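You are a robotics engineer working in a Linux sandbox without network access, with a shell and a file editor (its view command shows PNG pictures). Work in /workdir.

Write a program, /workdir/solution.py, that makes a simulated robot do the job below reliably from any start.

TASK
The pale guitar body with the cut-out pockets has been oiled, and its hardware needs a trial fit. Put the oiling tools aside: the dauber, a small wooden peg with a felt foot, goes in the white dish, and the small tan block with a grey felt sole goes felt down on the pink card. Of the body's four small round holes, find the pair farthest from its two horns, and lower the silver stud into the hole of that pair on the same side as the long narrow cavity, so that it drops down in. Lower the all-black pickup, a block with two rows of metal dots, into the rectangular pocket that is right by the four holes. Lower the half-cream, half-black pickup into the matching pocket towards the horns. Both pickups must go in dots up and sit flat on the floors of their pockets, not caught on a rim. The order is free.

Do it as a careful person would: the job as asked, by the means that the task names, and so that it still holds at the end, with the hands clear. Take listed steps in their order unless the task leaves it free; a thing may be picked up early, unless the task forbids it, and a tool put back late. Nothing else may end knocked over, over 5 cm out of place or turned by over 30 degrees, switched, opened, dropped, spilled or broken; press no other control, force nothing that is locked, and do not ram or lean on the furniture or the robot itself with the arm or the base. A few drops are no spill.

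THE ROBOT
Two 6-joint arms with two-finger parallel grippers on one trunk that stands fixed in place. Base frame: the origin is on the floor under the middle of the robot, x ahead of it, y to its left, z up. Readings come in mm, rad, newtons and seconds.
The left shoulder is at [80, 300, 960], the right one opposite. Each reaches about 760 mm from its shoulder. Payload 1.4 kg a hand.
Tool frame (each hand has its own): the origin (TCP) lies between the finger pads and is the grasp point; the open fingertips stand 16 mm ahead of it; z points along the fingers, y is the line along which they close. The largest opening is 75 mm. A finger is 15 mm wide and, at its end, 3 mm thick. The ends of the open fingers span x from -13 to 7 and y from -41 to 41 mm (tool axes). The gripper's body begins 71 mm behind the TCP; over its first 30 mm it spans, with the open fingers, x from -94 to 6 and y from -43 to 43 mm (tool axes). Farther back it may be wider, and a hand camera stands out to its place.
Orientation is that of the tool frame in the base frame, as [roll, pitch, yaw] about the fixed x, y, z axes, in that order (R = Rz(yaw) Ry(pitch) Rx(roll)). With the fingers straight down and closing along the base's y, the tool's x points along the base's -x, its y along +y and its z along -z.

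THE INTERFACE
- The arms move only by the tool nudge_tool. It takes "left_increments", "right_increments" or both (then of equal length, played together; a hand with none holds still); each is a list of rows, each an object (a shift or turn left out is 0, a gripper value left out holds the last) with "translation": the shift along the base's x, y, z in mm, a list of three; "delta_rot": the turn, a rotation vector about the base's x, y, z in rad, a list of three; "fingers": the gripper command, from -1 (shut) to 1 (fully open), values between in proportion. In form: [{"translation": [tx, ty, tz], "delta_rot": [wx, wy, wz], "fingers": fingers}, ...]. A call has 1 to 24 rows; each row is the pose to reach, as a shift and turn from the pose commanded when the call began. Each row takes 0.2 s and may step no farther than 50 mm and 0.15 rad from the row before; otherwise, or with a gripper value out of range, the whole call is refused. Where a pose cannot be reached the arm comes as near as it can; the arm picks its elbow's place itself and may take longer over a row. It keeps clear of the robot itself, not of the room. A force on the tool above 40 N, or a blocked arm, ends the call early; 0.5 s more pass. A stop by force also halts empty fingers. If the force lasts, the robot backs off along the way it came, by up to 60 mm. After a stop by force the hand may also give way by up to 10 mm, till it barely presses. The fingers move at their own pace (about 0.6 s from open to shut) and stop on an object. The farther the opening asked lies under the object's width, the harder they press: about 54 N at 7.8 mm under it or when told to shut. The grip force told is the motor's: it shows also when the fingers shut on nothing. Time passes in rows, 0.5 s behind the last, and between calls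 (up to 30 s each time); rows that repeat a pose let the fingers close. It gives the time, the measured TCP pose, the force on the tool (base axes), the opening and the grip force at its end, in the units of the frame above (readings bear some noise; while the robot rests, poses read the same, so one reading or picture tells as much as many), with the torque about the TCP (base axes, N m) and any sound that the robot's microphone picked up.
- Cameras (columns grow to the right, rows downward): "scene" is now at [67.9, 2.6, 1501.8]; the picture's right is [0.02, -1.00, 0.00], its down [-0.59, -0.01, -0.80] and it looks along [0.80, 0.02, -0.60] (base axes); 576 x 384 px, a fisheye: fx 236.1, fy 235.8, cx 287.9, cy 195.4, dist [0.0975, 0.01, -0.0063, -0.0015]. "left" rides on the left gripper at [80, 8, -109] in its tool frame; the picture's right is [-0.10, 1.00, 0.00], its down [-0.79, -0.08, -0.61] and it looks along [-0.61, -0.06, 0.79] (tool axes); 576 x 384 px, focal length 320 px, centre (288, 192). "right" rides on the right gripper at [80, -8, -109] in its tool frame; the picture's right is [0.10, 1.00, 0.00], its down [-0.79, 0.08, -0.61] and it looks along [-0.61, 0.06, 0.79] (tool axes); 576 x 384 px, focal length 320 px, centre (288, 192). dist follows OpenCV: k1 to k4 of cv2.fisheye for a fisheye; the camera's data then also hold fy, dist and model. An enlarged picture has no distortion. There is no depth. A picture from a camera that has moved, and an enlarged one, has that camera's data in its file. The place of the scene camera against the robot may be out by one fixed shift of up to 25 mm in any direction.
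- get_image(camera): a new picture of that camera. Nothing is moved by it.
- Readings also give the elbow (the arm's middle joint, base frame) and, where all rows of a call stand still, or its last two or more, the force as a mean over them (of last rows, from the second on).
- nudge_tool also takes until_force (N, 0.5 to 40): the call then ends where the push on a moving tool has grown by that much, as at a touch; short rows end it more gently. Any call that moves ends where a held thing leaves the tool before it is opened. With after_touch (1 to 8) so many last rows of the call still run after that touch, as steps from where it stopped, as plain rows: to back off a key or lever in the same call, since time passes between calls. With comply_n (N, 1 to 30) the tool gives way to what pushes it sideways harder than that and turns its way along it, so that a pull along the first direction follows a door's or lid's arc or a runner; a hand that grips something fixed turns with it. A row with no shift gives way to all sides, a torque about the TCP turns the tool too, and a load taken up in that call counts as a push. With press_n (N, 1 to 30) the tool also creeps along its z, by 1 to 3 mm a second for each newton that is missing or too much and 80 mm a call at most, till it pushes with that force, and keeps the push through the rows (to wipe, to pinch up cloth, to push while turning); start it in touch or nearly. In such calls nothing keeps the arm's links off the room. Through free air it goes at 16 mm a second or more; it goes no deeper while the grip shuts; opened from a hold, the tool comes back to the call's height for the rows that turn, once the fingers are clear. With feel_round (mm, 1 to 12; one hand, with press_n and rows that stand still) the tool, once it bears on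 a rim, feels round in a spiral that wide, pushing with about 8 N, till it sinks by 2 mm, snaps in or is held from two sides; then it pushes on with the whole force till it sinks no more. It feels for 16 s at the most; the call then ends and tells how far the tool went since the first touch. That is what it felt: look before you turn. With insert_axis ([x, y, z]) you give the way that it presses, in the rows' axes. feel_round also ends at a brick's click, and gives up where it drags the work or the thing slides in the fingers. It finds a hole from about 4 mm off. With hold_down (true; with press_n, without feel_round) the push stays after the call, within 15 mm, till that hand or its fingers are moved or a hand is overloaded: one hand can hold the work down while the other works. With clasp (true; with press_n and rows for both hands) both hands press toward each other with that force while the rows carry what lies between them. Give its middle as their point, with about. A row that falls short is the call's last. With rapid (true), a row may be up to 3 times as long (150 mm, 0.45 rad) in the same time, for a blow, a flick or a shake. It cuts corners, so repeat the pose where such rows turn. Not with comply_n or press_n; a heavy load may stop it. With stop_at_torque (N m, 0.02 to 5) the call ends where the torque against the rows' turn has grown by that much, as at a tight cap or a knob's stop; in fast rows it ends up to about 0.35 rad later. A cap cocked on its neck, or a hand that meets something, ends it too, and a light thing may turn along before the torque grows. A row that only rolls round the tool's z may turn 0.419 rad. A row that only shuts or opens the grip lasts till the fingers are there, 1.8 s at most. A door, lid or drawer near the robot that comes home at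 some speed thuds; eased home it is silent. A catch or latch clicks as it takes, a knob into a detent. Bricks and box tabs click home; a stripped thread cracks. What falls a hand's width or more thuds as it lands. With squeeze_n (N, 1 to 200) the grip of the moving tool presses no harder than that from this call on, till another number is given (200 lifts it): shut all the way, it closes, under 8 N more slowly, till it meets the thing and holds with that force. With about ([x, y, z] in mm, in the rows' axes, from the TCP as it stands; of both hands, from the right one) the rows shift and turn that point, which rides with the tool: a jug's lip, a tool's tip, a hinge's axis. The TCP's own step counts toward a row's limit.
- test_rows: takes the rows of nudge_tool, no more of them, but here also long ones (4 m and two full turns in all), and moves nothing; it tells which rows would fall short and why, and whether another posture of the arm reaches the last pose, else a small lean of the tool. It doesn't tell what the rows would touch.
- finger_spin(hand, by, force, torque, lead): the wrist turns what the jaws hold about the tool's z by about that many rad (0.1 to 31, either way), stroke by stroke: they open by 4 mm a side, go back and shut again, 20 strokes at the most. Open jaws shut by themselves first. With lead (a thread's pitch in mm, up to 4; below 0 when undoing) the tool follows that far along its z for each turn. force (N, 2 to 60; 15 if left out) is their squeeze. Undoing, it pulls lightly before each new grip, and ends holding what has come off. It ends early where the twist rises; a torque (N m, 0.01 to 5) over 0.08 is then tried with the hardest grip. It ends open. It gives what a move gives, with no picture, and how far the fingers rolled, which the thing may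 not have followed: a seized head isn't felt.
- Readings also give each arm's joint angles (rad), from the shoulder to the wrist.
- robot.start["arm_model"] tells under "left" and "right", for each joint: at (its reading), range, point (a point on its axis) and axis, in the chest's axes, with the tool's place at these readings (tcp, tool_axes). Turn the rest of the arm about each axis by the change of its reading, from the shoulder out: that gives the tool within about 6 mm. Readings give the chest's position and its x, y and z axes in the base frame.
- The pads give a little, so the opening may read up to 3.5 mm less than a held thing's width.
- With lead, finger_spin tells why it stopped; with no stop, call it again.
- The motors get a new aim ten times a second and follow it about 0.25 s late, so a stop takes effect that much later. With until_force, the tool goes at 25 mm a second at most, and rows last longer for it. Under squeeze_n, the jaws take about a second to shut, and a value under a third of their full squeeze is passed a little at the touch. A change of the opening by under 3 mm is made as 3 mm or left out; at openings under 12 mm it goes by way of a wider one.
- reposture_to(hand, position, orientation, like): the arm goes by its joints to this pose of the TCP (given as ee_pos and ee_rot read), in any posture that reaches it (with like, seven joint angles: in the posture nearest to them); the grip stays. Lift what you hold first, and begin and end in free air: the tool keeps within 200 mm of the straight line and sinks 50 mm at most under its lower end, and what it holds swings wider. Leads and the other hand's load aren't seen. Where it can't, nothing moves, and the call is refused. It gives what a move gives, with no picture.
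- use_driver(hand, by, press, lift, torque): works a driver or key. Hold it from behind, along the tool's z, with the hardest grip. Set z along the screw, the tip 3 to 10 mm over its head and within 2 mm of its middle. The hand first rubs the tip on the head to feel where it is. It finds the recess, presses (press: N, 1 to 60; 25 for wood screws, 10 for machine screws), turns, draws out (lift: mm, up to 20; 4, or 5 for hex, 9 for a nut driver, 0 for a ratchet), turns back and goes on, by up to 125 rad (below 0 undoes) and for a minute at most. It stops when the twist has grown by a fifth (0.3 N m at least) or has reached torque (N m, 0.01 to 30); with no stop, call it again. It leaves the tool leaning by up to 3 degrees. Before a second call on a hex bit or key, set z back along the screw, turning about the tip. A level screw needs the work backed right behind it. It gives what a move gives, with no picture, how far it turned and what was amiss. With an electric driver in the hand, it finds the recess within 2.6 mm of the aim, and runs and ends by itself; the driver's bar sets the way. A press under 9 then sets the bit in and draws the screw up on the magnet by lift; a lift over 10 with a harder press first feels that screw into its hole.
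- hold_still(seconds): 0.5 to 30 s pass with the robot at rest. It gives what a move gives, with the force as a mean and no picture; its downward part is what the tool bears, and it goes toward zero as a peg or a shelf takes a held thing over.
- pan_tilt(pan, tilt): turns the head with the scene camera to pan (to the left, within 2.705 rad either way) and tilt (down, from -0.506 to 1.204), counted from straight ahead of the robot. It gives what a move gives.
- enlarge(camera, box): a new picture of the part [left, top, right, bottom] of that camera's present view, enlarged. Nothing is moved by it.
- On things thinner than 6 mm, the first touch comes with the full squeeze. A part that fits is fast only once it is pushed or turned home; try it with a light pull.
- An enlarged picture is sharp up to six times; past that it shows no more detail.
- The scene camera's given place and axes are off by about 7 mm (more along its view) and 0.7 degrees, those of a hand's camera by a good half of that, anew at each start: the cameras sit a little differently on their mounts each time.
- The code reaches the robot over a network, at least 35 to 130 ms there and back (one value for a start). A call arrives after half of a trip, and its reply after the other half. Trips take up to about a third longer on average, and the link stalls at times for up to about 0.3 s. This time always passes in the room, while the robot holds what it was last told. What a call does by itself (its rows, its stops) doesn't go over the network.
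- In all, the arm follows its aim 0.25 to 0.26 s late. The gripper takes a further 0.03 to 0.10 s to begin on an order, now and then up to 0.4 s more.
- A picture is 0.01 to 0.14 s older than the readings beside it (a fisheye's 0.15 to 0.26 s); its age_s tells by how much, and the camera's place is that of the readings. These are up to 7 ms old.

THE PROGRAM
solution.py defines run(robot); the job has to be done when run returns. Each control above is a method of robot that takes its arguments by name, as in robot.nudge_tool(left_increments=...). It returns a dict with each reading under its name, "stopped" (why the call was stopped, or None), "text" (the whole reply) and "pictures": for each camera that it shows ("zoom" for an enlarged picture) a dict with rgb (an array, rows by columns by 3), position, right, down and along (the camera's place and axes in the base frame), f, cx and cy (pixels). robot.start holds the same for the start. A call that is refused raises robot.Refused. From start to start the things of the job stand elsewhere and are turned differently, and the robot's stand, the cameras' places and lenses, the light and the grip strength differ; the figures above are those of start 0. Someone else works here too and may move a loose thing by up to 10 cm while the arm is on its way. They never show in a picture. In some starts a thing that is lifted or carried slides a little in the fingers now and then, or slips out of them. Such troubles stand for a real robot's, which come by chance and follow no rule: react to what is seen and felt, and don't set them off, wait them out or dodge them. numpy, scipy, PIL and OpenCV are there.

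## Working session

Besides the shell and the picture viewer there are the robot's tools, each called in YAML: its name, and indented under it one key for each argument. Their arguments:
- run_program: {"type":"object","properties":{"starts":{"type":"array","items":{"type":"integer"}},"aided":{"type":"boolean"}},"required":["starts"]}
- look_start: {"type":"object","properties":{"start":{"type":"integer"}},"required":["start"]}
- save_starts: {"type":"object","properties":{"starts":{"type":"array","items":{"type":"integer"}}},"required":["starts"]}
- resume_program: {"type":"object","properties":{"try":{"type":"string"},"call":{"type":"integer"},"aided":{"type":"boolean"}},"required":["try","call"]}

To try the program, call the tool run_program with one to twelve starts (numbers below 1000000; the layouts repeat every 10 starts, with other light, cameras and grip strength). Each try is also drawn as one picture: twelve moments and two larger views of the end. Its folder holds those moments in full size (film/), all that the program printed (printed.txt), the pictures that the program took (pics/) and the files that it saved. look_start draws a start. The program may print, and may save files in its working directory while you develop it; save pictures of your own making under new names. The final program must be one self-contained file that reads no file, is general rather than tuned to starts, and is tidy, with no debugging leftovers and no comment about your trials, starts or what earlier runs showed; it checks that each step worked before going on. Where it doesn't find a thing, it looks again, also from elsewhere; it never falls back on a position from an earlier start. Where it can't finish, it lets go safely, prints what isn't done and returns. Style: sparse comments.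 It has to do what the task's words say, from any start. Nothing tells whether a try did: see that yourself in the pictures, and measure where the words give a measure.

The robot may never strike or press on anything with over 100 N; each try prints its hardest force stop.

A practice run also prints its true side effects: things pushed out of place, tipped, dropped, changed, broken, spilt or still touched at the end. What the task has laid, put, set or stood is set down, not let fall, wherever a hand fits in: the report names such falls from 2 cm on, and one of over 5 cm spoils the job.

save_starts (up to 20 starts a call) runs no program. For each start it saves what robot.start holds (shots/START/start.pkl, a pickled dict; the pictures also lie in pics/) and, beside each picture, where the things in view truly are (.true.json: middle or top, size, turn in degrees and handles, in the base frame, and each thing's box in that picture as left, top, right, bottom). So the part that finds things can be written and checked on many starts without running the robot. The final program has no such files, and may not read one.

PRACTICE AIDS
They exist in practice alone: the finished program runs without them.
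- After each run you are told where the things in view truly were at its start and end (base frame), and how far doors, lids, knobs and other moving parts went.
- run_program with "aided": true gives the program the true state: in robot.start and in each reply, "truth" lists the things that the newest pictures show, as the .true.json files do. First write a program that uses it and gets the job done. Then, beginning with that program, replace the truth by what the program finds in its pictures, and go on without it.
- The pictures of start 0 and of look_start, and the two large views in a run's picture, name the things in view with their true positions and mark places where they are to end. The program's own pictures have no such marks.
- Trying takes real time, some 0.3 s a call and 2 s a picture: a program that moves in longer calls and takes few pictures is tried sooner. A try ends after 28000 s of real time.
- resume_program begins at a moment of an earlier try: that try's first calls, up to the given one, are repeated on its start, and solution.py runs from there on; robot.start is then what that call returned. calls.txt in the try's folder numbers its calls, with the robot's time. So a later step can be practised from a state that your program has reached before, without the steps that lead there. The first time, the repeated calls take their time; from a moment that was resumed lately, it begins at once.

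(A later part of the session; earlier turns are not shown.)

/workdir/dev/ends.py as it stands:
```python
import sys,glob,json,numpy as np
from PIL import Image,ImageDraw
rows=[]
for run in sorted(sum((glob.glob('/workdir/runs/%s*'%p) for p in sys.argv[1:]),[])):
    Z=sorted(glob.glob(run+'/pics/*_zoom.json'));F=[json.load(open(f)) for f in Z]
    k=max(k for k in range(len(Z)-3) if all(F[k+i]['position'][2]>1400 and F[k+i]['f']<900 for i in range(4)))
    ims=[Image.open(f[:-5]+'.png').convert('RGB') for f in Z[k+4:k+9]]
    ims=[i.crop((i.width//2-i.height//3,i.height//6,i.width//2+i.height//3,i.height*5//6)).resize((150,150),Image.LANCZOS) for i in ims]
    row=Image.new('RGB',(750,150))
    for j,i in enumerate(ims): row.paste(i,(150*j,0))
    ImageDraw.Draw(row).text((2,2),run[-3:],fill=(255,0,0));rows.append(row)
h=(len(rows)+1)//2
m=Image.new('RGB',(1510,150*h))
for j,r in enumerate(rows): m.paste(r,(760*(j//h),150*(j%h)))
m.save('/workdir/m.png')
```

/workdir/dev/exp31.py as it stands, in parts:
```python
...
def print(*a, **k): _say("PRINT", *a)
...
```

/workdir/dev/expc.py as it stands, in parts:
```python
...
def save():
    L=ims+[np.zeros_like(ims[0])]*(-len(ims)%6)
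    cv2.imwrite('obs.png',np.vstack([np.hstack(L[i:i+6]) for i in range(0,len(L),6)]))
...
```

View /workdir/m.png

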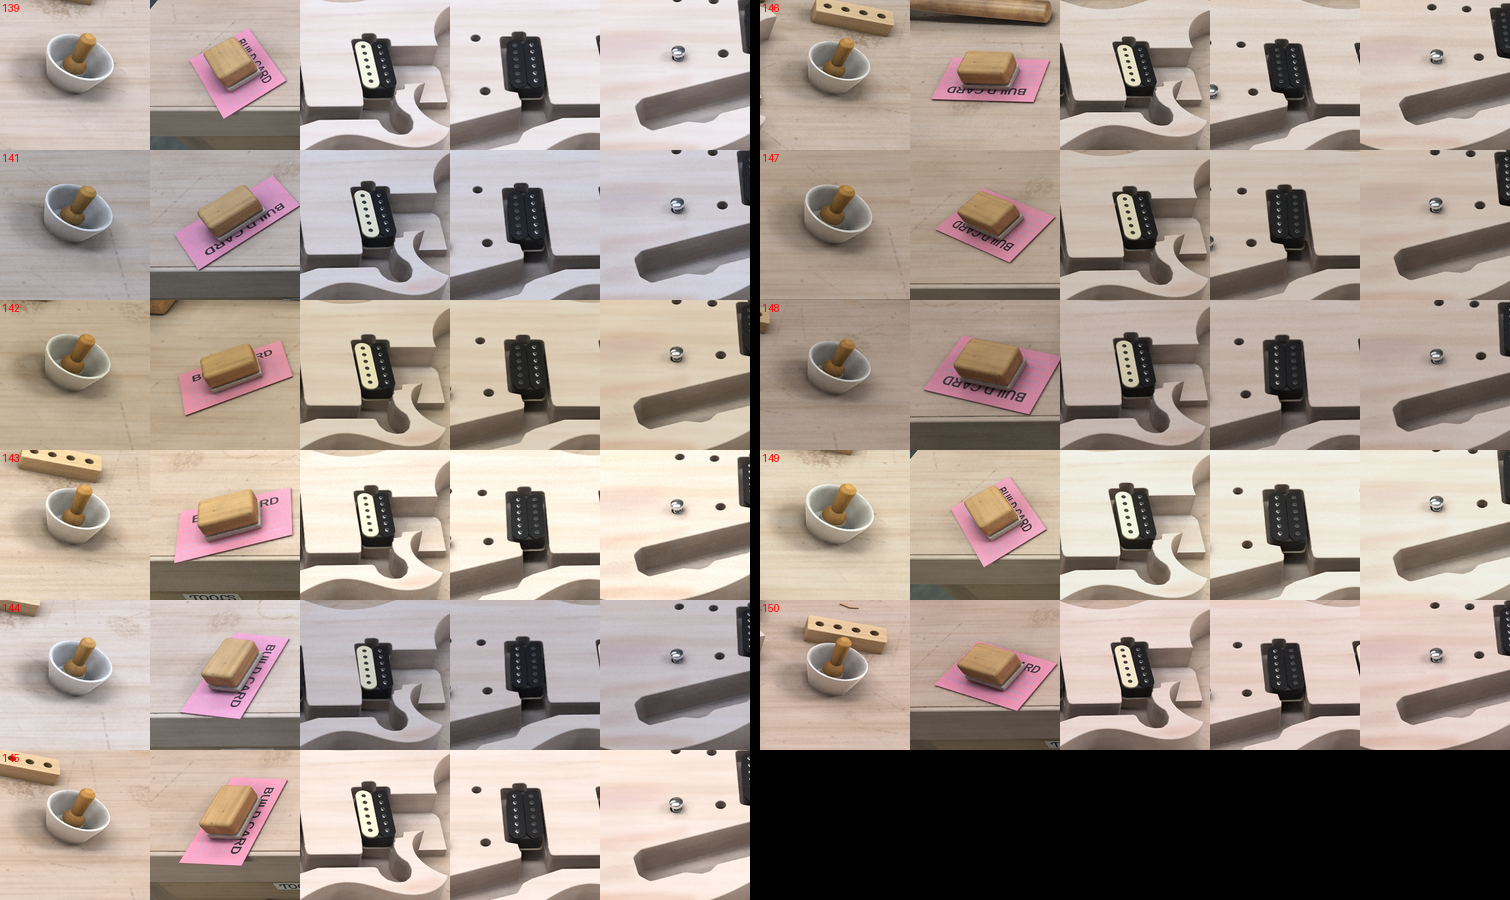

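run_program:
  starts: [129,151,152,153,154,155,156,157,158,159,160]
  aided: false

```text
start 129: the program ran to its end; ended at 522 s after 436 calls; force stops 0; side effects: none; picture: runs/081_start129/film.png
truly, at the start (base frame, mm): lower tailpiece hole top [522.0, 28.0, 916.0], turned -15.0 degrees; felt oil dauber middle [564.0, -163.0, 943.0], turned -90.0 degrees; white oil dish middle [547.0, -370.0, 918.0], turned -52.0 degrees; felt waxing block middle [530.0, 140.0, 958.0], turned -90.0 degrees; build card middle [447.0, 485.0, 901.0], turned -134.0 degrees; black pickup middle [469.0, 287.0, 910.0], turned -159.0 degrees; bridge pickup pocket top [563.0, -55.0, 924.0], turned -90.0 degrees; cream striped pickup middle [460.0, -270.0, 910.0], turned -90.0 degrees; neck pickup pocket top [564.0, -153.0, 924.0], turned -90.0 degrees; tool drawer middle [600.0, 370.0, 740.0], slid to 0.0 (shut 0.0, open 360.0); hardware drawer middle [600.0, -410.0, 740.0], slid to 0.0 (shut 0.0, open 360.0); guitar body middle [569.0, -56.0, 921.0], turned -90.0 degrees; drilled stud holder middle [705.0, -400.0, 911.0], turned -108.0 degrees; clamp drawer middle [600.0, -20.0, 740.0], slid to 0.0 (shut 0.0, open 360.0)
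truly, at the end (base frame, mm): bridge stud middle [522.0, 28.0, 934.0], turned -64.0 degrees; lower tailpiece hole top [522.0, 28.0, 916.0], turned -15.0 degrees; felt oil dauber middle [550.0, -370.0, 936.0], turned -113.0 degrees; white oil dish middle [547.0, -370.0, 918.0], turned -52.0 degrees; felt waxing block middle [447.0, 484.0, 918.0], turned -134.0 degrees; build card middle [447.0, 485.0, 901.0], turned -134.0 degrees; black pickup middle [566.0, -53.0, 934.0], turned -88.0 degrees; bridge pickup pocket top [563.0, -55.0, 924.0], turned -90.0 degrees; cream striped pickup middle [567.0, -155.0, 934.0], turned -89.0 degrees; neck pickup pocket top [564.0, -153.0, 924.0], turned -90.0 degrees
truly, parts that move: tool drawer slides from 0 (shut) to 360 (open) mm: 0 at the start, 0 to 0 on the way, 0 at the end; hardware drawer slides from 0 (shut) to 360 (open) mm: 0 at the start, 0 to 0 on the way, 0 at the end; clamp drawer slides from 0 (shut) to 360 (open) mm: 0 at the start, 0 to 0 on the way, 0 at the end; maple board middle fret slides from 0 (shut) to 2 (open) mm: 0 at the start, 0 to 0 on the way, 0 at the end; bench scale tare button slides from 0 (shut) to 2 (open) mm: -0 at the start, -0 to -0 on the way, -0 at the end
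Everything is in place.

start 151: the program ran to its end; ended at 469 s after 380 calls; force stops 0; side effects: none; picture: runs/081_start151/film.png
truly, at the start (base frame, mm): bridge stud middle [550.0, -250.0, 918.0], turned -90.0 degrees; lower tailpiece hole top [522.0, 28.0, 916.0], turned -15.0 degrees; felt oil dauber middle [564.0, -163.0, 943.0], turned -90.0 degrees; felt waxing block middle [530.0, 140.0, 958.0], turned -90.0 degrees; build card middle [460.0, 447.0, 901.0], turned 138.0 degrees; black pickup middle [567.0, 328.0, 910.0], turned -121.0 degrees; bridge pickup pocket top [563.0, -55.0, 924.0], turned -90.0 degrees; cream striped pickup middle [460.0, -270.0, 910.0], turned -90.0 degrees; neck pickup pocket top [564.0, -153.0, 924.0], turned -90.0 degrees; tool drawer middle [600.0, 370.0, 740.0], slid to 0.0 (shut 0.0, open 360.0); hardware drawer middle [600.0, -410.0, 740.0], slid to 0.0 (shut 0.0, open 360.0); guitar body middle [569.0, -56.0, 921.0], turned -90.0 degrees; drilled stud holder middle [705.0, -400.0, 911.0], turned -108.0 degrees; clamp drawer middle [600.0, -20.0, 740.0], slid to 0.0 (shut 0.0, open 360.0)
truly, at the end (base frame, mm): bridge stud middle [522.0, 28.0, 934.0], turned -60.0 degrees; lower tailpiece hole top [522.0, 28.0, 916.0], turned -15.0 degrees; felt oil dauber middle [503.0, -420.0, 936.0], turned -121.0 degrees; white oil dish middle [501.0, -419.0, 918.0], turned 48.0 degrees; felt waxing block middle [462.0, 450.0, 918.0], turned -43.0 degrees; build card middle [460.0, 447.0, 901.0], turned 138.0 degrees; black pickup middle [564.0, -58.0, 934.0], turned -88.0 degrees; bridge pickup pocket top [563.0, -55.0, 924.0], turned -90.0 degrees; cream striped pickup middle [567.0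, -154.0, 934.0], turned -89.0 degrees; neck pickup pocket top [564.0, -153.0, 924.0], turned -90.0 degrees
truly, parts that move: tool drawer slides from 0 (shut) to 360 (open) mm: 0 at the start, 0 to 0 on the way, 0 at the end; hardware drawer slides from 0 (shut) to 360 (open) mm: 0 at the start, 0 to 0 on the way, 0 at the end; clamp drawer slides from 0 (shut) to 360 (open) mm: 0 at the start, 0 to 0 on the way, 0 at the end; maple board middle fret slides from 0 (shut) to 2 (open) mm: 0 at the start, 0 to 0 on the way, 0 at the end; rosewood board middle fret slides from 0 (shut) to 2 (open) mm: 0 at the start, 0 to 0 on the way, 0 at the end; bench scale tare button slides from 0 (shut) to 2 (open) mm: -0 at the start, -0 to -0 on the way, -0 at the end
the black pickup is not where it was
Everything is in place.

start 152: the program ran to its end; ended at 521 s after 417 calls; force stops 0; side effects: none; picture: runs/081_start152/film.png
truly, at the start (base frame, mm): lower tailpiece hole top [522.0, 28.0, 916.0], turned -15.0 degrees; felt oil dauber middle [564.0, -163.0, 943.0], turned -90.0 degrees; felt waxing block middle [530.0, 140.0, 958.0], turned -90.0 degrees; black pickup middle [474.0, 311.0, 910.0], turned -49.0 degrees; bridge pickup pocket top [563.0, -55.0, 924.0], turned -90.0 degrees; cream striped pickup middle [460.0, -270.0, 910.0], turned -90.0 degrees; neck pickup pocket top [564.0, -153.0, 924.0], turned -90.0 degrees; tool drawer middle [600.0, 370.0, 740.0], slid to 0.0 (shut 0.0, open 360.0); hardware drawer middle [600.0, -410.0, 740.0], slid to 0.0 (shut 0.0, open 360.0); guitar body middle [569.0, -56.0, 921.0], turned -90.0 degrees; drilled stud holder middle [705.0, -400.0, 911.0], turned -108.0 degrees; clamp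 drawer middle [600.0, -20.0, 740.0], slid to 0.0 (shut 0.0, open 360.0)
truly, at the end (base frame, mm): bridge stud middle [522.0, 28.0, 934.0], turned -61.0 degrees; lower tailpiece hole top [522.0, 28.0, 916.0], turned -15.0 degrees; felt oil dauber middle [541.0, -421.0, 936.0], turned -118.0 degrees; white oil dish middle [538.0, -420.0, 918.0], turned -34.0 degrees; felt waxing block middle [542.0, 436.0, 918.0], turned -58.0 degrees; build card middle [542.0, 436.0, 901.0], turned -59.0 degrees; black pickup middle [565.0, -55.0, 934.0], turned -89.0 degrees; bridge pickup pocket top [563.0, -55.0, 924.0], turned -90.0 degrees; cream striped pickup middle [566.0, -155.0, 934.0], turned -88.0 degrees; neck pickup pocket top [564.0, -153.0, 924.0], turned -90.0 degrees; wooden mallet middle [712.0, 505.0, 930.0], turned 88.0 degrees
truly, parts that move: tool drawer slides from 0 (shut) to 360 (open) mm: 0 at the start, 0 to 0 on the way, 0 at the end; hardware drawer slides from 0 (shut) to 360 (open) mm: 0 at the start, 0 to 0 on the way, 0 at the end; clamp drawer slides from 0 (shut) to 360 (open) mm: 0 at the start, 0 to 0 on the way, 0 at the end; maple board middle fret slides from 0 (shut) to 2 (open) mm: 0 at the start, 0 to 0 on the way, 0 at the end; rosewood board middle fret slides from 0 (shut) to 2 (open) mm: 0 at the start, 0 to 0 on the way, 0 at the end; bench scale tare button slides from 0 (shut) to 2 (open) mm: -0 at the start, -0 to -0 on the way, -0 at the end
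Everything is in place.

start 153: the program ran to its end; ended at 441 s after 360 calls; force stops 0; side effects: none; picture: runs/081_start153/film.png
truly, at the start (base frame, mm): lower tailpiece hole top [572.0, 78.0, 916.0], turned -15.0 degrees; felt oil dauber middle [614.0, -113.0, 943.0], turned -90.0 degrees; white oil dish middle [636.0, -332.0, 918.0], turned 49.0 degrees; felt waxing block middle [580.0, 190.0, 958.0], turned -90.0 degrees; build card middle [488.0, 367.0, 901.0], turned -72.0 degrees; bridge pickup pocket top [613.0, -5.0, 924.0], turned -90.0 degrees; cream striped pickup middle [510.0, -220.0, 910.0], turned -90.0 degrees; neck pickup pocket top [614.0, -103.0, 924.0], turned -90.0 degrees; hardware drawer middle [650.0, -360.0, 740.0], slid to 0.0 (shut 0.0, open 360.0); tool drawer middle [650.0, 420.0, 740.0], slid to 0.0 (shut 0.0, open 360.0); guitar body middle [619.0, -6.0, 921.0], turned -90.0 degrees; drilled stud holder middle [755.0, -350.0, 911.0], turned -108.0 degrees; clamp drawer middle [650.0, 30.0, 740.0], slid to 0.0 (shut 0.0, open 360.0)
truly, at the end (base frame, mm): bridge stud middle [572.0, 78.0, 934.0], turned -64.0 degrees; lower tailpiece hole top [572.0, 78.0, 916.0], turned -15.0 degrees; felt oil dauber middle [638.0, -332.0, 936.0], turned -112.0 degrees; white oil dish middle [636.0, -332.0, 918.0], turned 49.0 degrees; felt waxing block middle [489.0, 365.0, 918.0], turned -73.0 degrees; build card middle [489.0, 367.0, 901.0], turned -72.0 degrees; black pickup middle [616.0, -5.0, 934.0], turned 91.0 degrees; bridge pickup pocket top [613.0, -5.0, 924.0], turned -90.0 degrees; cream striped pickup middle [620.0, -104.0, 934.0], turned -88.0 degrees; neck pickup pocket top [614.0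, -103.0, 924.0], turned -90.0 degrees
truly, parts that move: hardware drawer slides from 0 (shut) to 360 (open) mm: 0 at the start, 0 to 0 on the way, 0 at the end; tool drawer slides from 0 (shut) to 360 (open) mm: 0 at the start, 0 to 0 on the way, 0 at the end; clamp drawer slides from 0 (shut) to 360 (open) mm: 0 at the start, 0 to 0 on the way, 0 at the end; maple board middle fret slides from 0 (shut) to 2 (open) mm: 0 at the start, 0 to 0 on the way, 0 at the end; rosewood board middle fret slides from 0 (shut) to 2 (open) mm: 0 at the start, 0 to 0 on the way, 0 at the end; bench scale tare button slides from 0 (shut) to 2 (open) mm: -0 at the start, -0 to -0 on the way, -0 at the end
Everything is in place.

start 154: the program ran to its end; ended at 490 s after 402 calls; force stops 0; side effects: none; picture: runs/081_start154/film.png
truly, at the start (base frame, mm): lower tailpiece hole top [572.0, 78.0, 916.0], turned -15.0 degrees; felt oil dauber middle [614.0, -113.0, 943.0], turned -90.0 degrees; felt waxing block middle [580.0, 190.0, 958.0], turned -90.0 degrees; build card middle [502.0, 415.0, 901.0], turned 172.0 degrees; black pickup middle [593.0, 260.0, 910.0], turned 95.0 degrees; bridge pickup pocket top [613.0, -5.0, 924.0], turned -90.0 degrees; cream striped pickup middle [510.0, -220.0, 910.0], turned -90.0 degrees; neck pickup pocket top [614.0, -103.0, 924.0], turned -90.0 degrees; hardware drawer middle [650.0, -360.0, 740.0], slid to 0.0 (shut 0.0, open 360.0); tool drawer middle [650.0, 420.0, 740.0], slid to 0.0 (shut 0.0, open 360.0); guitar body middle [619.0, -6.0, 921.0], turned -90.0 degrees; drilled stud holder middle [755.0, -350.0, 911.0], turned -108.0 degrees; clamp drawer middle [650.0, 30.0, 740.0], slid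 to 0.0 (shut 0.0, open 360.0)
truly, at the end (base frame, mm): bridge stud middle [572.0, 78.0, 934.0], turned -63.0 degrees; lower tailpiece hole top [572.0, 78.0, 916.0], turned -15.0 degrees; felt oil dauber middle [602.0, -401.0, 936.0], turned -119.0 degrees; white oil dish middle [599.0, -400.0, 918.0], turned 128.0 degrees; felt waxing block middle [502.0, 416.0, 918.0], turned -8.0 degrees; build card middle [502.0, 415.0, 901.0], turned 172.0 degrees; black pickup middle [615.0, -7.0, 934.0], turned 92.0 degrees; bridge pickup pocket top [613.0, -5.0, 924.0], turned -90.0 degrees; cream striped pickup middle [616.0, -106.0, 934.0], turned -89.0 degrees; neck pickup pocket top [614.0, -103.0, 924.0], turned -90.0 degrees
truly, parts that move: hardware drawer slides from 0 (shut) to 360 (open) mm: 0 at the start, 0 to 0 on the way, 0 at the end; tool drawer slides from 0 (shut) to 360 (open) mm: 0 at the start, 0 to 0 on the way, 0 at the end; clamp drawer slides from 0 (shut) to 360 (open) mm: 0 at the start, 0 to 0 on the way, 0 at the end; maple board middle fret slides from 0 (shut) to 2 (open) mm: 0 at the start, 0 to 0 on the way, 0 at the end
the felt block is not where it was
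Everything is in place.

start 155: the program ran to its end; ended at 456 s after 363 calls; force stops 0; side effects: none; picture: runs/081_start155/film.png
truly, at the start (base frame, mm): lower tailpiece hole top [522.0, 28.0, 916.0], turned -15.0 degrees; felt oil dauber middle [564.0, -163.0, 943.0], turned -90.0 degrees; white oil dish middle [591.0, -431.0, 918.0], turned -80.0 degrees; felt waxing block middle [530.0, 140.0, 958.0], turned -90.0 degrees; build card middle [439.0, 428.0, 901.0], turned 177.0 degrees; black pickup middle [468.0, 315.0, 910.0], turned 127.0 degrees; bridge pickup pocket top [563.0, -55.0, 924.0], turned -90.0 degrees; cream striped pickup middle [460.0, -270.0, 910.0], turned -90.0 degrees; neck pickup pocket top [564.0, -153.0, 924.0], turned -90.0 degrees; tool drawer middle [600.0, 370.0, 740.0], slid to 0.0 (shut 0.0, open 360.0); hardware drawer middle [600.0, -410.0, 740.0], slid to 0.0 (shut 0.0, open 360.0); guitar body middle [569.0, -56.0, 921.0], turned -90.0 degrees; drilled stud holder middle [705.0, -400.0, 911.0], turned -108.0 degrees; clamp drawer middle [600.0, -20.0, 740.0], slid to 0.0 (shut 0.0, open 360.0)
truly, at the end (base frame, mm): bridge stud middle [522.0, 28.0, 934.0], turned -59.0 degrees; lower tailpiece hole top [522.0, 28.0, 916.0], turned -15.0 degrees; felt oil dauber middle [591.0, -431.0, 936.0], turned -119.0 degrees; white oil dish middle [591.0, -431.0, 918.0], turned -79.0 degrees; felt waxing block middle [440.0, 429.0, 918.0], turned -3.0 degrees; build card middle [439.0, 428.0, 901.0], turned 177.0 degrees; black pickup middle [565.0, -55.0, 934.0], turned 91.0 degrees; bridge pickup pocket top [563.0, -55.0, 924.0], turned -90.0 degrees; cream striped pickup middle [565.0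, -153.0, 934.0], turned -89.0 degrees; neck pickup pocket top [564.0, -153.0, 924.0], turned -90.0 degrees
truly, parts that move: tool drawer slides from 0 (shut) to 360 (open) mm: 0 at the start, 0 to 0 on the way, 0 at the end; hardware drawer slides from 0 (shut) to 360 (open) mm: 0 at the start, 0 to 0 on the way, 0 at the end; clamp drawer slides from 0 (shut) to 360 (open) mm: 0 at the start, 0 to 0 on the way, 0 at the end; maple board middle fret slides from 0 (shut) to 2 (open) mm: 0 at the start, 0 to 0 on the way, 0 at the end; bench scale tare button slides from 0 (shut) to 2 (open) mm: -0 at the start, -0 to -0 on the way, -0 at the end
Everything is in place.

start 156: the program ran to its end; ended at 661 s after 516 calls; force stops 0; side effects: none; picture: runs/081_start156/film.png
truly, at the start (base frame, mm): lower tailpiece hole top [572.0, -22.0, 916.0], turned -15.0 degrees; felt oil dauber middle [614.0, -213.0, 943.0], turned -90.0 degrees; felt waxing block middle [580.0, 90.0, 958.0], turned -90.0 degrees; build card middle [633.0, 349.0, 901.0], turned 88.0 degrees; black pickup middle [686.0, 230.0, 910.0], turned -19.0 degrees; bridge pickup pocket top [613.0, -105.0, 924.0], turned -90.0 degrees; neck pickup pocket top [614.0, -203.0, 924.0], turned -90.0 degrees; tool drawer middle [650.0, 320.0, 740.0], slid to 0.0 (shut 0.0, open 360.0); hardware drawer middle [650.0, -460.0, 740.0], slid to 0.0 (shut 0.0, open 360.0); guitar body middle [619.0, -106.0, 921.0], turned -90.0 degrees; clamp drawer middle [650.0, -70.0, 740.0], slid to 0.0 (shut 0.0, open 360.0); drilled stud holder middle [755.0, -450.0, 911.0], turned -108.0 degrees; wooden mallet middle [762.0, 455.0, 930.0], turned 88.0 degrees
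truly, at the end (base frame, mm): bridge stud middle [572.0, -22.0, 934.0], turned -62.0 degrees; lower tailpiece hole top [572.0, -22.0, 916.0], turned -15.0 degrees; felt oil dauber middle [637.0, -384.0, 936.0], turned -107.0 degrees; white oil dish middle [636.0, -383.0, 918.0], turned -77.0 degrees; felt waxing block middle [634.0, 348.0, 918.0], turned -92.0 degrees; build card middle [633.0, 349.0, 901.0], turned 88.0 degrees; black pickup middle [610.0, -103.0, 934.0], turned -89.0 degrees; bridge pickup pocket top [613.0, -105.0, 924.0], turned -90.0 degrees; cream striped pickup middle [617.0, -204.0, 934.0], turned -88.0 degrees; neck pickup pocket top [614.0, -203.0, 924.0], turned -90.0 degrees
truly, parts that move: tool drawer slides from 0 (shut) to 360 (open) mm: 0 at the start, 0 to 0 on the way, 0 at the end; hardware drawer slides from 0 (shut) to 360 (open) mm: 0 at the start, 0 to 0 on the way, 0 at the end; clamp drawer slides from 0 (shut) to 360 (open) mm: 0 at the start, 0 to 0 on the way, 0 at the end; rosewood board middle fret slides from 0 (shut) to 2 (open) mm: 0 at the start, 0 to 0 on the way, 0 at the end; bench scale tare button slides from 0 (shut) to 2 (open) mm: -0 at the start, -0 to -0 on the way, -0 at the end
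no arm can bring the black pickup to its place
no arm can bring the black pickup to its place
no arm can bring the black pickup to its place
no arm can bring the black pickup to its place
no arm can bring the black pickup to its place
Not in place: black pickup

start 157: the program ran to its end; ended at 497 s after 392 calls; force stops 0; side effects: none; picture: runs/081_start157/film.png
truly, at the start (base frame, mm): bridge stud middle [550.0, -250.0, 918.0], turned -90.0 degrees; lower tailpiece hole top [522.0, 28.0, 916.0], turned -15.0 degrees; felt oil dauber middle [564.0, -163.0, 943.0], turned -90.0 degrees; white oil dish middle [497.0, -395.0, 918.0], turned -118.0 degrees; felt waxing block middle [530.0, 140.0, 958.0], turned -90.0 degrees; build card middle [482.0, 449.0, 901.0], turned 67.0 degrees; black pickup middle [612.0, 243.0, 910.0], turned 103.0 degrees; bridge pickup pocket top [563.0, -55.0, 924.0], turned -90.0 degrees; cream striped pickup middle [460.0, -270.0, 910.0], turned -90.0 degrees; neck pickup pocket top [564.0, -153.0, 924.0], turned -90.0 degrees; tool drawer middle [600.0, 370.0, 740.0], slid to 0.0 (shut 0.0, open 360.0); hardware drawer middle [600.0, -410.0, 740.0], slid to 0.0 (shut 0.0, open 360.0); guitar body middle [569.0, -56.0, 921.0], turned -90.0 degrees; drilled stud holder middle [705.0, -400.0, 911.0], turned -108.0 degrees; clamp drawer middle [600.0, -20.0, 740.0], slid to 0.0 (shut 0.0, open 360.0)
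truly, at the end (base frame, mm): bridge stud middle [522.0, 28.0, 934.0], turned -62.0 degrees; lower tailpiece hole top [522.0, 28.0, 916.0], turned -15.0 degrees; felt oil dauber middle [499.0, -395.0, 936.0], turned -116.0 degrees; white oil dish middle [497.0, -395.0, 918.0], turned -118.0 degrees; felt waxing block middle [482.0, 448.0, 918.0], turned -113.0 degrees; build card middle [482.0, 449.0, 901.0], turned 67.0 degrees; black pickup middle [565.0, -57.0, 934.0], turned 92.0 degrees; bridge pickup pocket top [563.0, -55.0, 924.0], turned -90.0 degrees; cream striped pickup middle [567.0, -153.0, 934.0], turned -90.0 degrees; neck pickup pocket top [564.0, -153.0, 924.0], turned -90.0 degrees
truly, parts that move: tool drawer slides from 0 (shut) to 360 (open) mm: 0 at the start, 0 to 0 on the way, 0 at the end; hardware drawer slides from 0 (shut) to 360 (open) mm: 0 at the start, 0 to 0 on the way, 0 at the end; clamp drawer slides from 0 (shut) to 360 (open) mm: 0 at the start, 0 to 0 on the way, 0 at the end; maple board middle fret slides from 0 (shut) to 2 (open) mm: 0 at the start, 0 to 0 on the way, 0 at the end; bench scale tare button slides from 0 (shut) to 2 (open) mm: -0 at the start, -0 to -0 on the way, -0 at the end
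the black pickup is not where it was
Everything is in place.

start 158: the program ran to its end; ended at 426 s after 328 calls; force stops 0; side effects: none; picture: runs/081_start158/film.png
truly, at the start (base frame, mm): lower tailpiece hole top [522.0, 78.0, 916.0], turned -15.0 degrees; felt oil dauber middle [564.0, -113.0, 943.0], turned -90.0 degrees; white oil dish middle [584.0, -450.0, 918.0], turned 3.0 degrees; felt waxing block middle [530.0, 190.0, 958.0], turned -90.0 degrees; build card middle [447.0, 302.0, 901.0], turned 76.0 degrees; black pickup middle [559.0, 351.0, 910.0], turned 31.0 degrees; bridge pickup pocket top [563.0, -5.0, 924.0], turned -90.0 degrees; cream striped pickup middle [460.0, -220.0, 910.0], turned -90.0 degrees; neck pickup pocket top [564.0, -103.0, 924.0], turned -90.0 degrees; hardware drawer middle [600.0, -360.0, 740.0], slid to 0.0 (shut 0.0, open 360.0); tool drawer middle [600.0, 420.0, 740.0], slid to 0.0 (shut 0.0, open 360.0); guitar body middle [569.0, -6.0, 921.0], turned -90.0 degrees; drilled stud holder middle [705.0, -350.0, 911.0], turned -108.0 degrees; clamp drawer middle [600.0, 30.0, 740.0], slid to 0.0 (shut 0.0, open 360.0)
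truly, at the end (base frame, mm): bridge stud middle [522.0, 78.0, 934.0], turned -61.0 degrees; lower tailpiece hole top [522.0, 78.0, 916.0], turned -15.0 degrees; felt oil dauber middle [584.0, -449.0, 936.0], turned -126.0 degrees; white oil dish middle [584.0, -450.0, 918.0], turned 3.0 degrees; felt waxing block middle [447.0, 303.0, 918.0], turned -105.0 degrees; build card middle [449.0, 302.0, 901.0], turned 76.0 degrees; black pickup middle [566.0, -5.0, 934.0], turned 92.0 degrees; bridge pickup pocket top [563.0, -5.0, 924.0], turned -90.0 degrees; cream striped pickup middle [565.0, -104.0, 934.0], turned -88.0 degrees; neck pickup pocket top [564.0, -103.0, 924.0], turned -90.0 degrees; wooden mallet middle [712.0, 555.0, 930.0], turned 88.0 degrees
truly, parts that move: hardware drawer slides from 0 (shut) to 360 (open) mm: 0 at the start, 0 to 0 on the way, 0 at the end; tool drawer slides from 0 (shut) to 360 (open) mm: 0 at the start, 0 to 0 on the way, 0 at the end; clamp drawer slides from 0 (shut) to 360 (open) mm: 0 at the start, 0 to 0 on the way, 0 at the end; maple board middle fret slides from 0 (shut) to 2 (open) mm: 0 at the start, 0 to 0 on the way, 0 at the end; rosewood board middle fret slides from 0 (shut) to 2 (open) mm: 0 at the start, 0 to 0 on the way, 0 at the end; bench scale tare button slides from 0 (shut) to 2 (open) mm: -0 at the start, -0 to -0 on the way, -0 at the end
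Everything is in place.

start 159: the program ran to its end; ended at 482 s after 361 calls; force stops 0; side effects: none; picture: runs/081_start159/film.png
truly, at the start (base frame, mm): bridge stud middle [550.0, -250.0, 918.0], turned -90.0 degrees; lower tailpiece hole top [522.0, 28.0, 916.0], turned -15.0 degrees; felt oil dauber middle [564.0, -163.0, 943.0], turned -90.0 degrees; white oil dish middle [547.0, -370.0, 918.0], turned -52.0 degrees; felt waxing block middle [530.0, 140.0, 958.0], turned -90.0 degrees; build card middle [447.0, 485.0, 901.0], turned -134.0 degrees; black pickup middle [469.0, 287.0, 910.0], turned -159.0 degrees; bridge pickup pocket top [563.0, -55.0, 924.0], turned -90.0 degrees; cream striped pickup middle [460.0, -270.0, 910.0], turned -90.0 degrees; neck pickup pocket top [564.0, -153.0, 924.0], turned -90.0 degrees; tool drawer middle [600.0, 370.0, 740.0], slid to 0.0 (shut 0.0, open 360.0); hardware drawer middle [600.0, -410.0, 740.0], slid to 0.0 (shut 0.0, open 360.0); guitar body middle [569.0, -56.0, 921.0], turned -90.0 degrees; drilled stud holder middle [705.0, -400.0, 911.0], turned -108.0 degrees; clamp drawer middle [600.0, -20.0, 740.0], slid to 0.0 (shut 0.0, open 360.0)
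truly, at the end (base frame, mm): bridge stud middle [522.0, 28.0, 934.0], turned -60.0 degrees; lower tailpiece hole top [522.0, 28.0, 916.0], turned -15.0 degrees; felt oil dauber middle [549.0, -371.0, 936.0], turned -113.0 degrees; white oil dish middle [547.0, -370.0, 918.0], turned -52.0 degrees; felt waxing block middle [449.0, 482.0, 918.0], turned -133.0 degrees; build card middle [446.0, 485.0, 901.0], turned -134.0 degrees; black pickup middle [562.0, -57.0, 934.0], turned -89.0 degrees; bridge pickup pocket top [563.0, -55.0, 924.0], turned -90.0 degrees; cream striped pickup middle [567.0, -154.0, 934.0], turned -89.0 degrees; neck pickup pocket top [564.0, -153.0, 924.0], turned -90.0 degrees
truly, parts that move: tool drawer slides from 0 (shut) to 360 (open) mm: 0 at the start, 0 to 0 on the way, 0 at the end; hardware drawer slides from 0 (shut) to 360 (open) mm: 0 at the start, 0 to 0 on the way, 0 at the end; clamp drawer slides from 0 (shut) to 360 (open) mm: 0 at the start, 0 to 0 on the way, 0 at the end; maple board middle fret slides from 0 (shut) to 2 (open) mm: 0 at the start, 0 to 0 on the way, 0 at the end; rosewood board middle fret slides from 0 (shut) to 2 (open) mm: 0 at the start, 0 to 0 on the way, 0 at the end; bench scale tare button slides from 0 (shut) to 2 (open) mm: -0 at the start, -0 to -0 on the way, -0 at the end
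Everything is in place.

start 160: the program ran to its end; ended at 453 s after 370 calls; force stops 0; side effects: none; picture: runs/081_start160/film.png
truly, at the start (base frame, mm): lower tailpiece hole top [572.0, 28.0, 916.0], turned -15.0 degrees; felt oil dauber middle [614.0, -163.0, 943.0], turned -90.0 degrees; white oil dish middle [670.0, -356.0, 918.0], turned 178.0 degrees; felt waxing block middle [580.0, 140.0, 958.0], turned -90.0 degrees; build card middle [491.0, 444.0, 901.0], turned -108.0 degrees; black pickup middle [562.0, 267.0, 910.0], turned 22.0 degrees; bridge pickup pocket top [613.0, -55.0, 924.0], turned -90.0 degrees; cream striped pickup middle [510.0, -270.0, 910.0], turned -90.0 degrees; neck pickup pocket top [614.0, -153.0, 924.0], turned -90.0 degrees; tool drawer middle [650.0, 370.0, 740.0], slid to 0.0 (shut 0.0, open 360.0); hardware drawer middle [650.0, -410.0, 740.0], slid to 0.0 (shut 0.0, open 360.0); drilled stud holder middle [755.0, -400.0, 911.0], turned -108.0 degrees; guitar body middle [619.0, -56.0, 921.0], turned -90.0 degrees; clamp drawer middle [650.0, -20.0, 740.0], slid to 0.0 (shut 0.0, open 360.0)
truly, at the end (base frame, mm): bridge stud middle [572.0, 28.0, 934.0], turned -62.0 degrees; lower tailpiece hole top [572.0, 28.0, 916.0], turned -15.0 degrees; felt oil dauber middle [672.0, -355.0, 936.0], turned -108.0 degrees; white oil dish middle [670.0, -356.0, 918.0], turned 178.0 degrees; felt waxing block middle [493.0, 444.0, 918.0], turned -109.0 degrees; build card middle [492.0, 444.0, 901.0], turned -108.0 degrees; black pickup middle [614.0, -56.0, 934.0], turned 92.0 degrees; bridge pickup pocket top [613.0, -55.0, 924.0], turned -90.0 degrees; cream striped pickup middle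 [616.0, -153.0, 934.0], turned -89.0 degrees; neck pickup pocket top [614.0, -153.0, 924.0], turned -90.0 degrees
truly, parts that move: tool drawer slides from 0 (shut) to 360 (open) mm: 0 at the start, 0 to 0 on the way, 0 at the end; hardware drawer slides from 0 (shut) to 360 (open) mm: 0 at the start, 0 to 0 on the way, 0 at the end; clamp drawer slides from 0 (shut) to 360 (open) mm: 0 at the start, 0 to 0 on the way, 0 at the end; maple board middle fret slides from 0 (shut) to 2 (open) mm: 0 at the start, 0 to 0 on the way, 0 at the end; rosewood board middle fret slides from 0 (shut) to 2 (open) mm: 0 at the start, 0 to 0 on the way, 0 at the end; bench scale tare button slides from 0 (shut) to 2 (open) mm: -0 at the start, -0 to -0 on the way, -0 at the end
Everything is in place.
```

```bash
cd /workdir; python3 dev/ends.py 081; cd runs/081_start156; ls pics | grep png | sort -n | tail -150 | tr '\n' ' '; grep -n "BRIDGE_POCKET\|NECK_POCKET" /workdir/dev/parts/d_models.py
```

```text
313_zoom.png 314_zoom.png 315_zoom.png 316_zoom.png 317_zoom.png 318_zoom.png 319_zoom.png 320_zoom.png 322_right.png 323_zoom.png 326_zoom.png 328_zoom.png 335_right.png 336_zoom.png 338_right.png 339_zoom.png 341_right.png 342_zoom.png 344_right.png 345_zoom.png 354_right.png 355_zoom.png 358_right.png 359_zoom.png 362_right.png 363_zoom.png 364_zoom.png 365_right.png 366_zoom.png 368_right.png 369_zoom.png 371_right.png 372_zoom.png 374_right.png 375_zoom.png 377_right.png 378_zoom.png 387_right.png 388_zoom.png 392_right.png 393_zoom.png 395_right.png 396_zoom.png 397_zoom.png 398_right.png 399_zoom.png 401_right.png 402_zoom.png 404_right.png 405_zoom.png 407_right.png 408_zoom.png 410_right.png 411_zoom.png 413_right.png 414_zoom.png 416_right.png 417_zoom.png 419_right.png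 420_zoom.png 429_right.png 430_zoom.png 434_right.png 435_zoom.png 442_scene.png 443_zoom.png 444_zoom.png 445_zoom.png 446_zoom.png 447_zoom.png 448_zoom.png 449_zoom.png 450_zoom.png 451_zoom.png 452_zoom.png 453_zoom.png 456_right.png 457_zoom.png 461_zoom.png 463_zoom.png 473_right.png 474_zoom.png 477_right.png 478_zoom.png 481_right.png 482_zoom.png 485_right.png 486_zoom.png 489_zoom.png 490_right.png 496_scene.png 497_zoom.png 498_zoom.png 499_zoom.png 500_zoom.png 501_zoom.png 502_zoom.png 503_zoom.png 504_zoom.png 505_zoom.png 506_zoom.png 507_zoom.png 509_scene.png 510_zoom.png 511_zoom.png 512_zoom.png 513_zoom.png 514_zoom.png 515_zoom.png 516_zoom.png 517_zoom.png 518_zoom.png 519_zoom.png 520_zoom.png 522_scene.png 523_zoom.png 524_zoom.png 525_zoom.png 526_zoom.png 527_zoom.png 528_zoom.png 529_zoom.png 530_zoom.png 531_zoom.png 532_zoom.png 533_zoom.png 535_scene.png 536_zoom.png 537_zoom.png 538_zoom.png 539_zoom.png 540_zoom.png 541_zoom.png 542_zoom.png 543_zoom.png 544_zoom.png 545_zoom.png 546_zoom.png 548_scene.png 549_zoom.png 550_zoom.png 551_zoom.png 552_zoom.png 553_zoom.png 554_zoom.png 555_zoom.png 556_zoom.png 557_zoom.png 558_zoom.png 559_zoom.png 52:BRIDGE_POCKET = pose((-5.4, 1.3, FLOOR - TOP), 0.5 * DEG * UP)
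53:NECK_POCKET = pose((-4.2, -97.2, FLOOR - TOP), 0.4 * DEG * UP)
```

View /workdir/m.png

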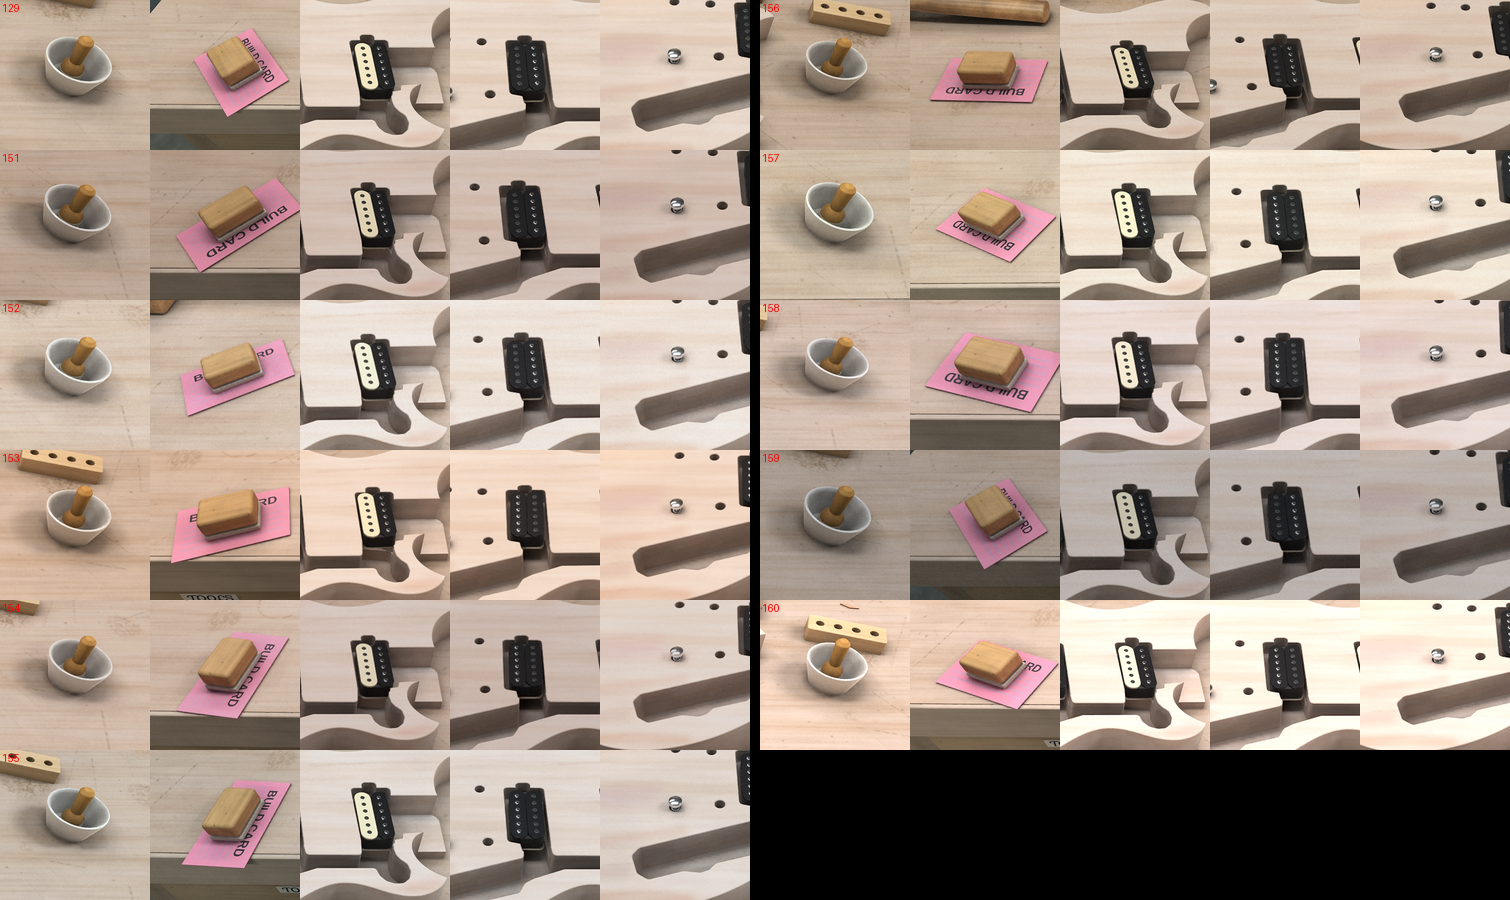

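```bash
cd /workdir/runs/081_start156/pics; ls | grep png | sort -n | sed -n 150,215p | tr '\n' ' '; python3 - <<'E'
from PIL import Image,ImageDraw
fs=['363_zoom','378_zoom','388_zoom','420_zoom','430_zoom','434_right','435_zoom','450_zoom','556_zoom']
W=Image.new('RGB',(576*3,384*3))
for k,f in enumerate(fs):
    i=Image.open(f+'.png').convert('RGB');i.thumbnail((576,384));ImageDraw.Draw(i).text((3,3),f,fill=(255,0,0));W.paste(i,((k%3)*576,(k//3)*384))
W.save('/workdir/m.png')
E
```

```text
311_zoom.png 312_zoom.png 313_zoom.png 314_zoom.png 315_zoom.png 316_zoom.png 317_zoom.png 318_zoom.png 319_zoom.png 320_zoom.png 322_right.png 323_zoom.png 326_zoom.png 328_zoom.png 335_right.png 336_zoom.png 338_right.png 339_zoom.png 341_right.png 342_zoom.png 344_right.png 345_zoom.png 354_right.png 355_zoom.png 358_right.png 359_zoom.png 362_right.png 363_zoom.png 364_zoom.png 365_right.png 366_zoom.png 368_right.png 369_zoom.png 371_right.png 372_zoom.png 374_right.png 375_zoom.png 377_right.png 378_zoom.png 387_right.png 388_zoom.png 392_right.png 393_zoom.png 395_right.png 396_zoom.png 397_zoom.png 398_right.png 399_zoom.png 401_right.png 402_zoom.png 404_right.png 405_zoom.png 407_right.png 408_zoom.png 410_right.png 411_zoom.png 413_right.png 414_zoom.png 416_right.png 417_zoom.png 419_right.png 420_zoom.png 429_right.png 430_zoom.png 434_right.png 435_zoom.png 
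```

View /workdir/m.png

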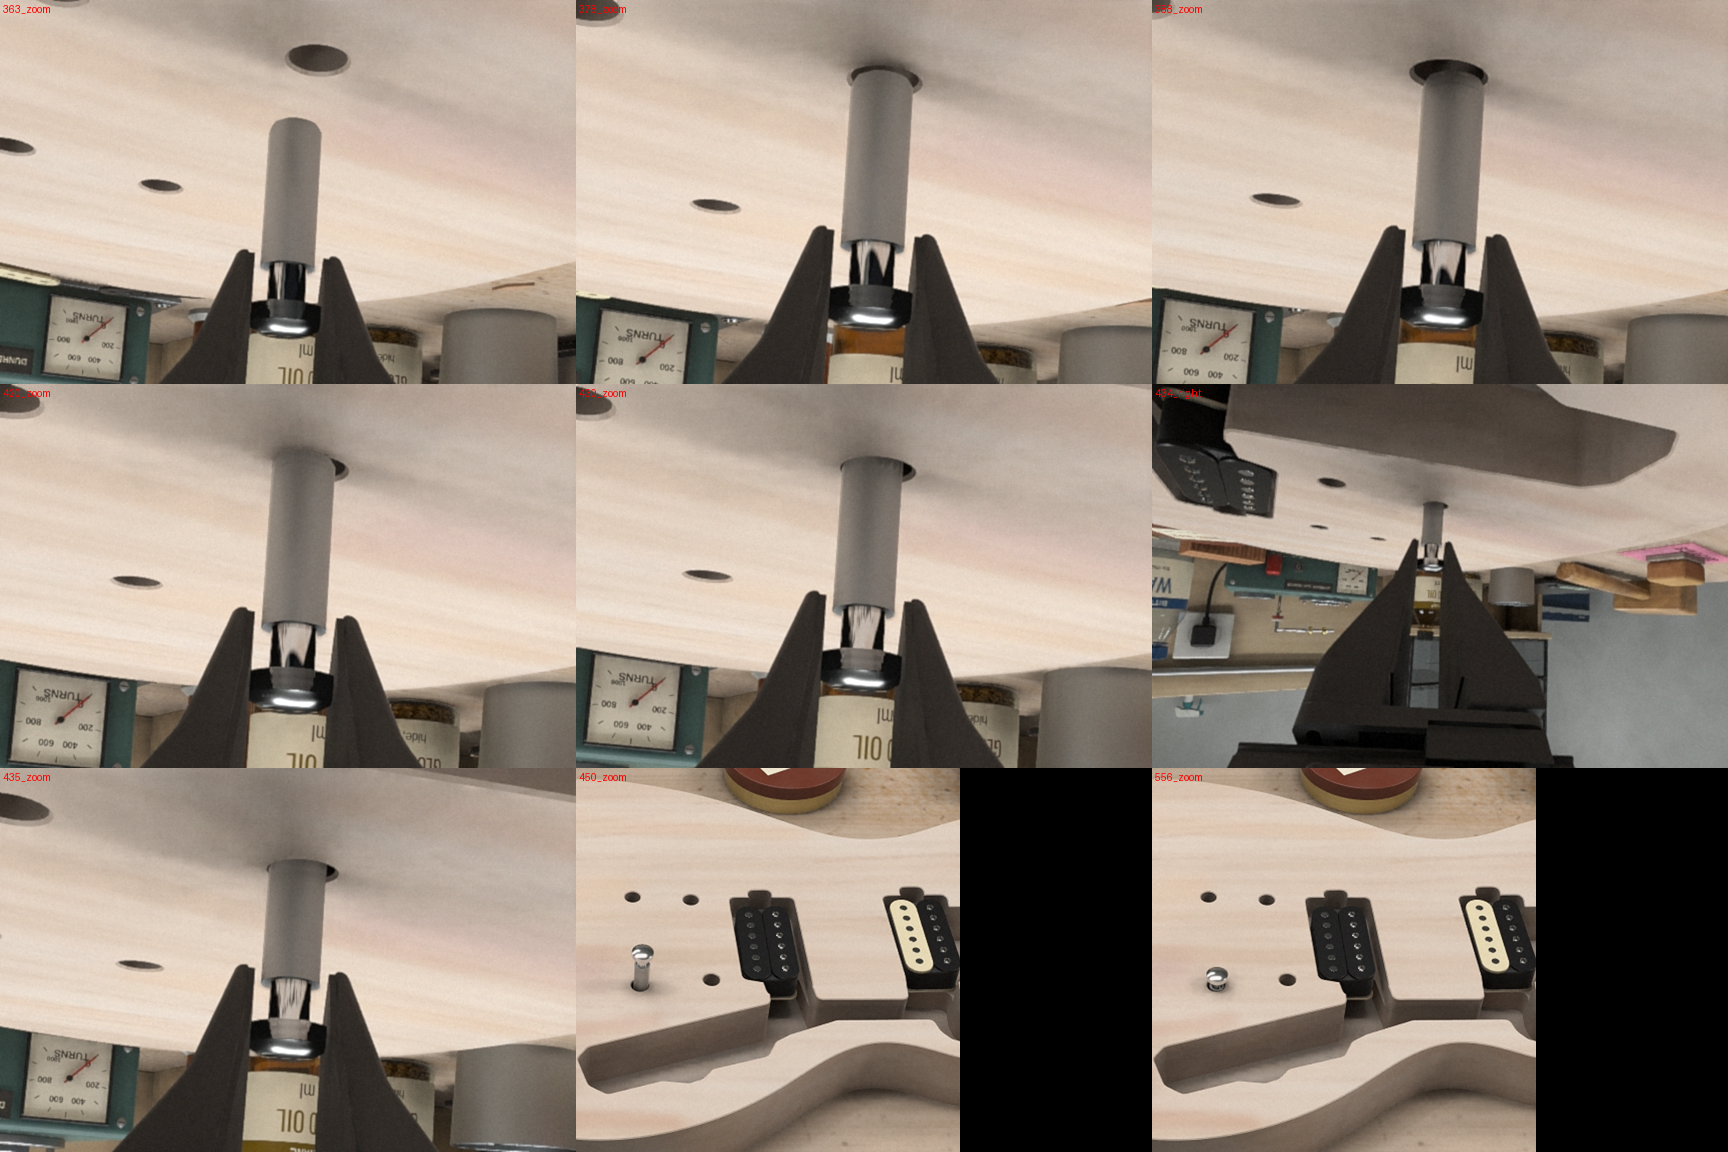

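```bash
cd /workdir/runs/081_start156/pics; python3 - <<'E'
from PIL import Image,ImageDraw
import glob,os,json
fs=sorted((f for f in glob.glob('*.png') if 270<int(f.split('_')[0])<309 and 'scene' not in f),key=lambda f:int(f.split('_')[0]))
print(fs)
z=[f for f in fs if 'zoom' in f][-4:]+[[f for f in fs if 'zoom' not in f][-1]]+['555_zoom.png']
W=Image.new('RGB',(576*3,384*2))
for k,f in enumerate(z):
    i=Image.open(f).convert('RGB');i.thumbnail((576,384));ImageDraw.Draw(i).text((3,3),f,fill=(255,0,0));W.paste(i,((k%3)*576,(k//3)*384))
W.save('/workdir/m.png')
E
grep -n "self.play" /workdir/solution.py
```

```text
['271_zoom.png', '273_right.png', '274_zoom.png', '275_right.png', '276_zoom.png', '278_right.png', '279_zoom.png', '282_right.png', '283_zoom.png', '285_right.png', '286_zoom.png', '289_zoom.png', '290_right.png', '297_zoom.png', '298_zoom.png', '299_zoom.png', '300_zoom.png', '301_zoom.png', '302_zoom.png', '303_zoom.png', '304_zoom.png', '305_zoom.png', '306_zoom.png', '307_zoom.png']
550:        self.slack, self.play = np.zeros(6), 0.0
623:            twist = np.r_[self.play, error[6:10], 0] @ screws + error[10] * droop + near * error[17:]
685:        play = np.clip(self.play + swing - self.swing, -self.PLAY, self.PLAY)
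686:        miss = twist_between(poses[-1], self.reading) + (play - self.play) * screws[0]
689:        self.slack, self.play = np.clip(slack, -1.2 * self.BANDS, 1.2 * self.BANDS), play
1359:        self.play = {self.cream: 3.0, self.black: 3.0, self.stud: 0.35}
1610:        self.world.sight_seated(arm, self.stud, self.play[self.stud])
1667:            world.sight_seated(arm, thing, self.play[thing])
1774:        across = self.play.get(thing, 11) + 3
```

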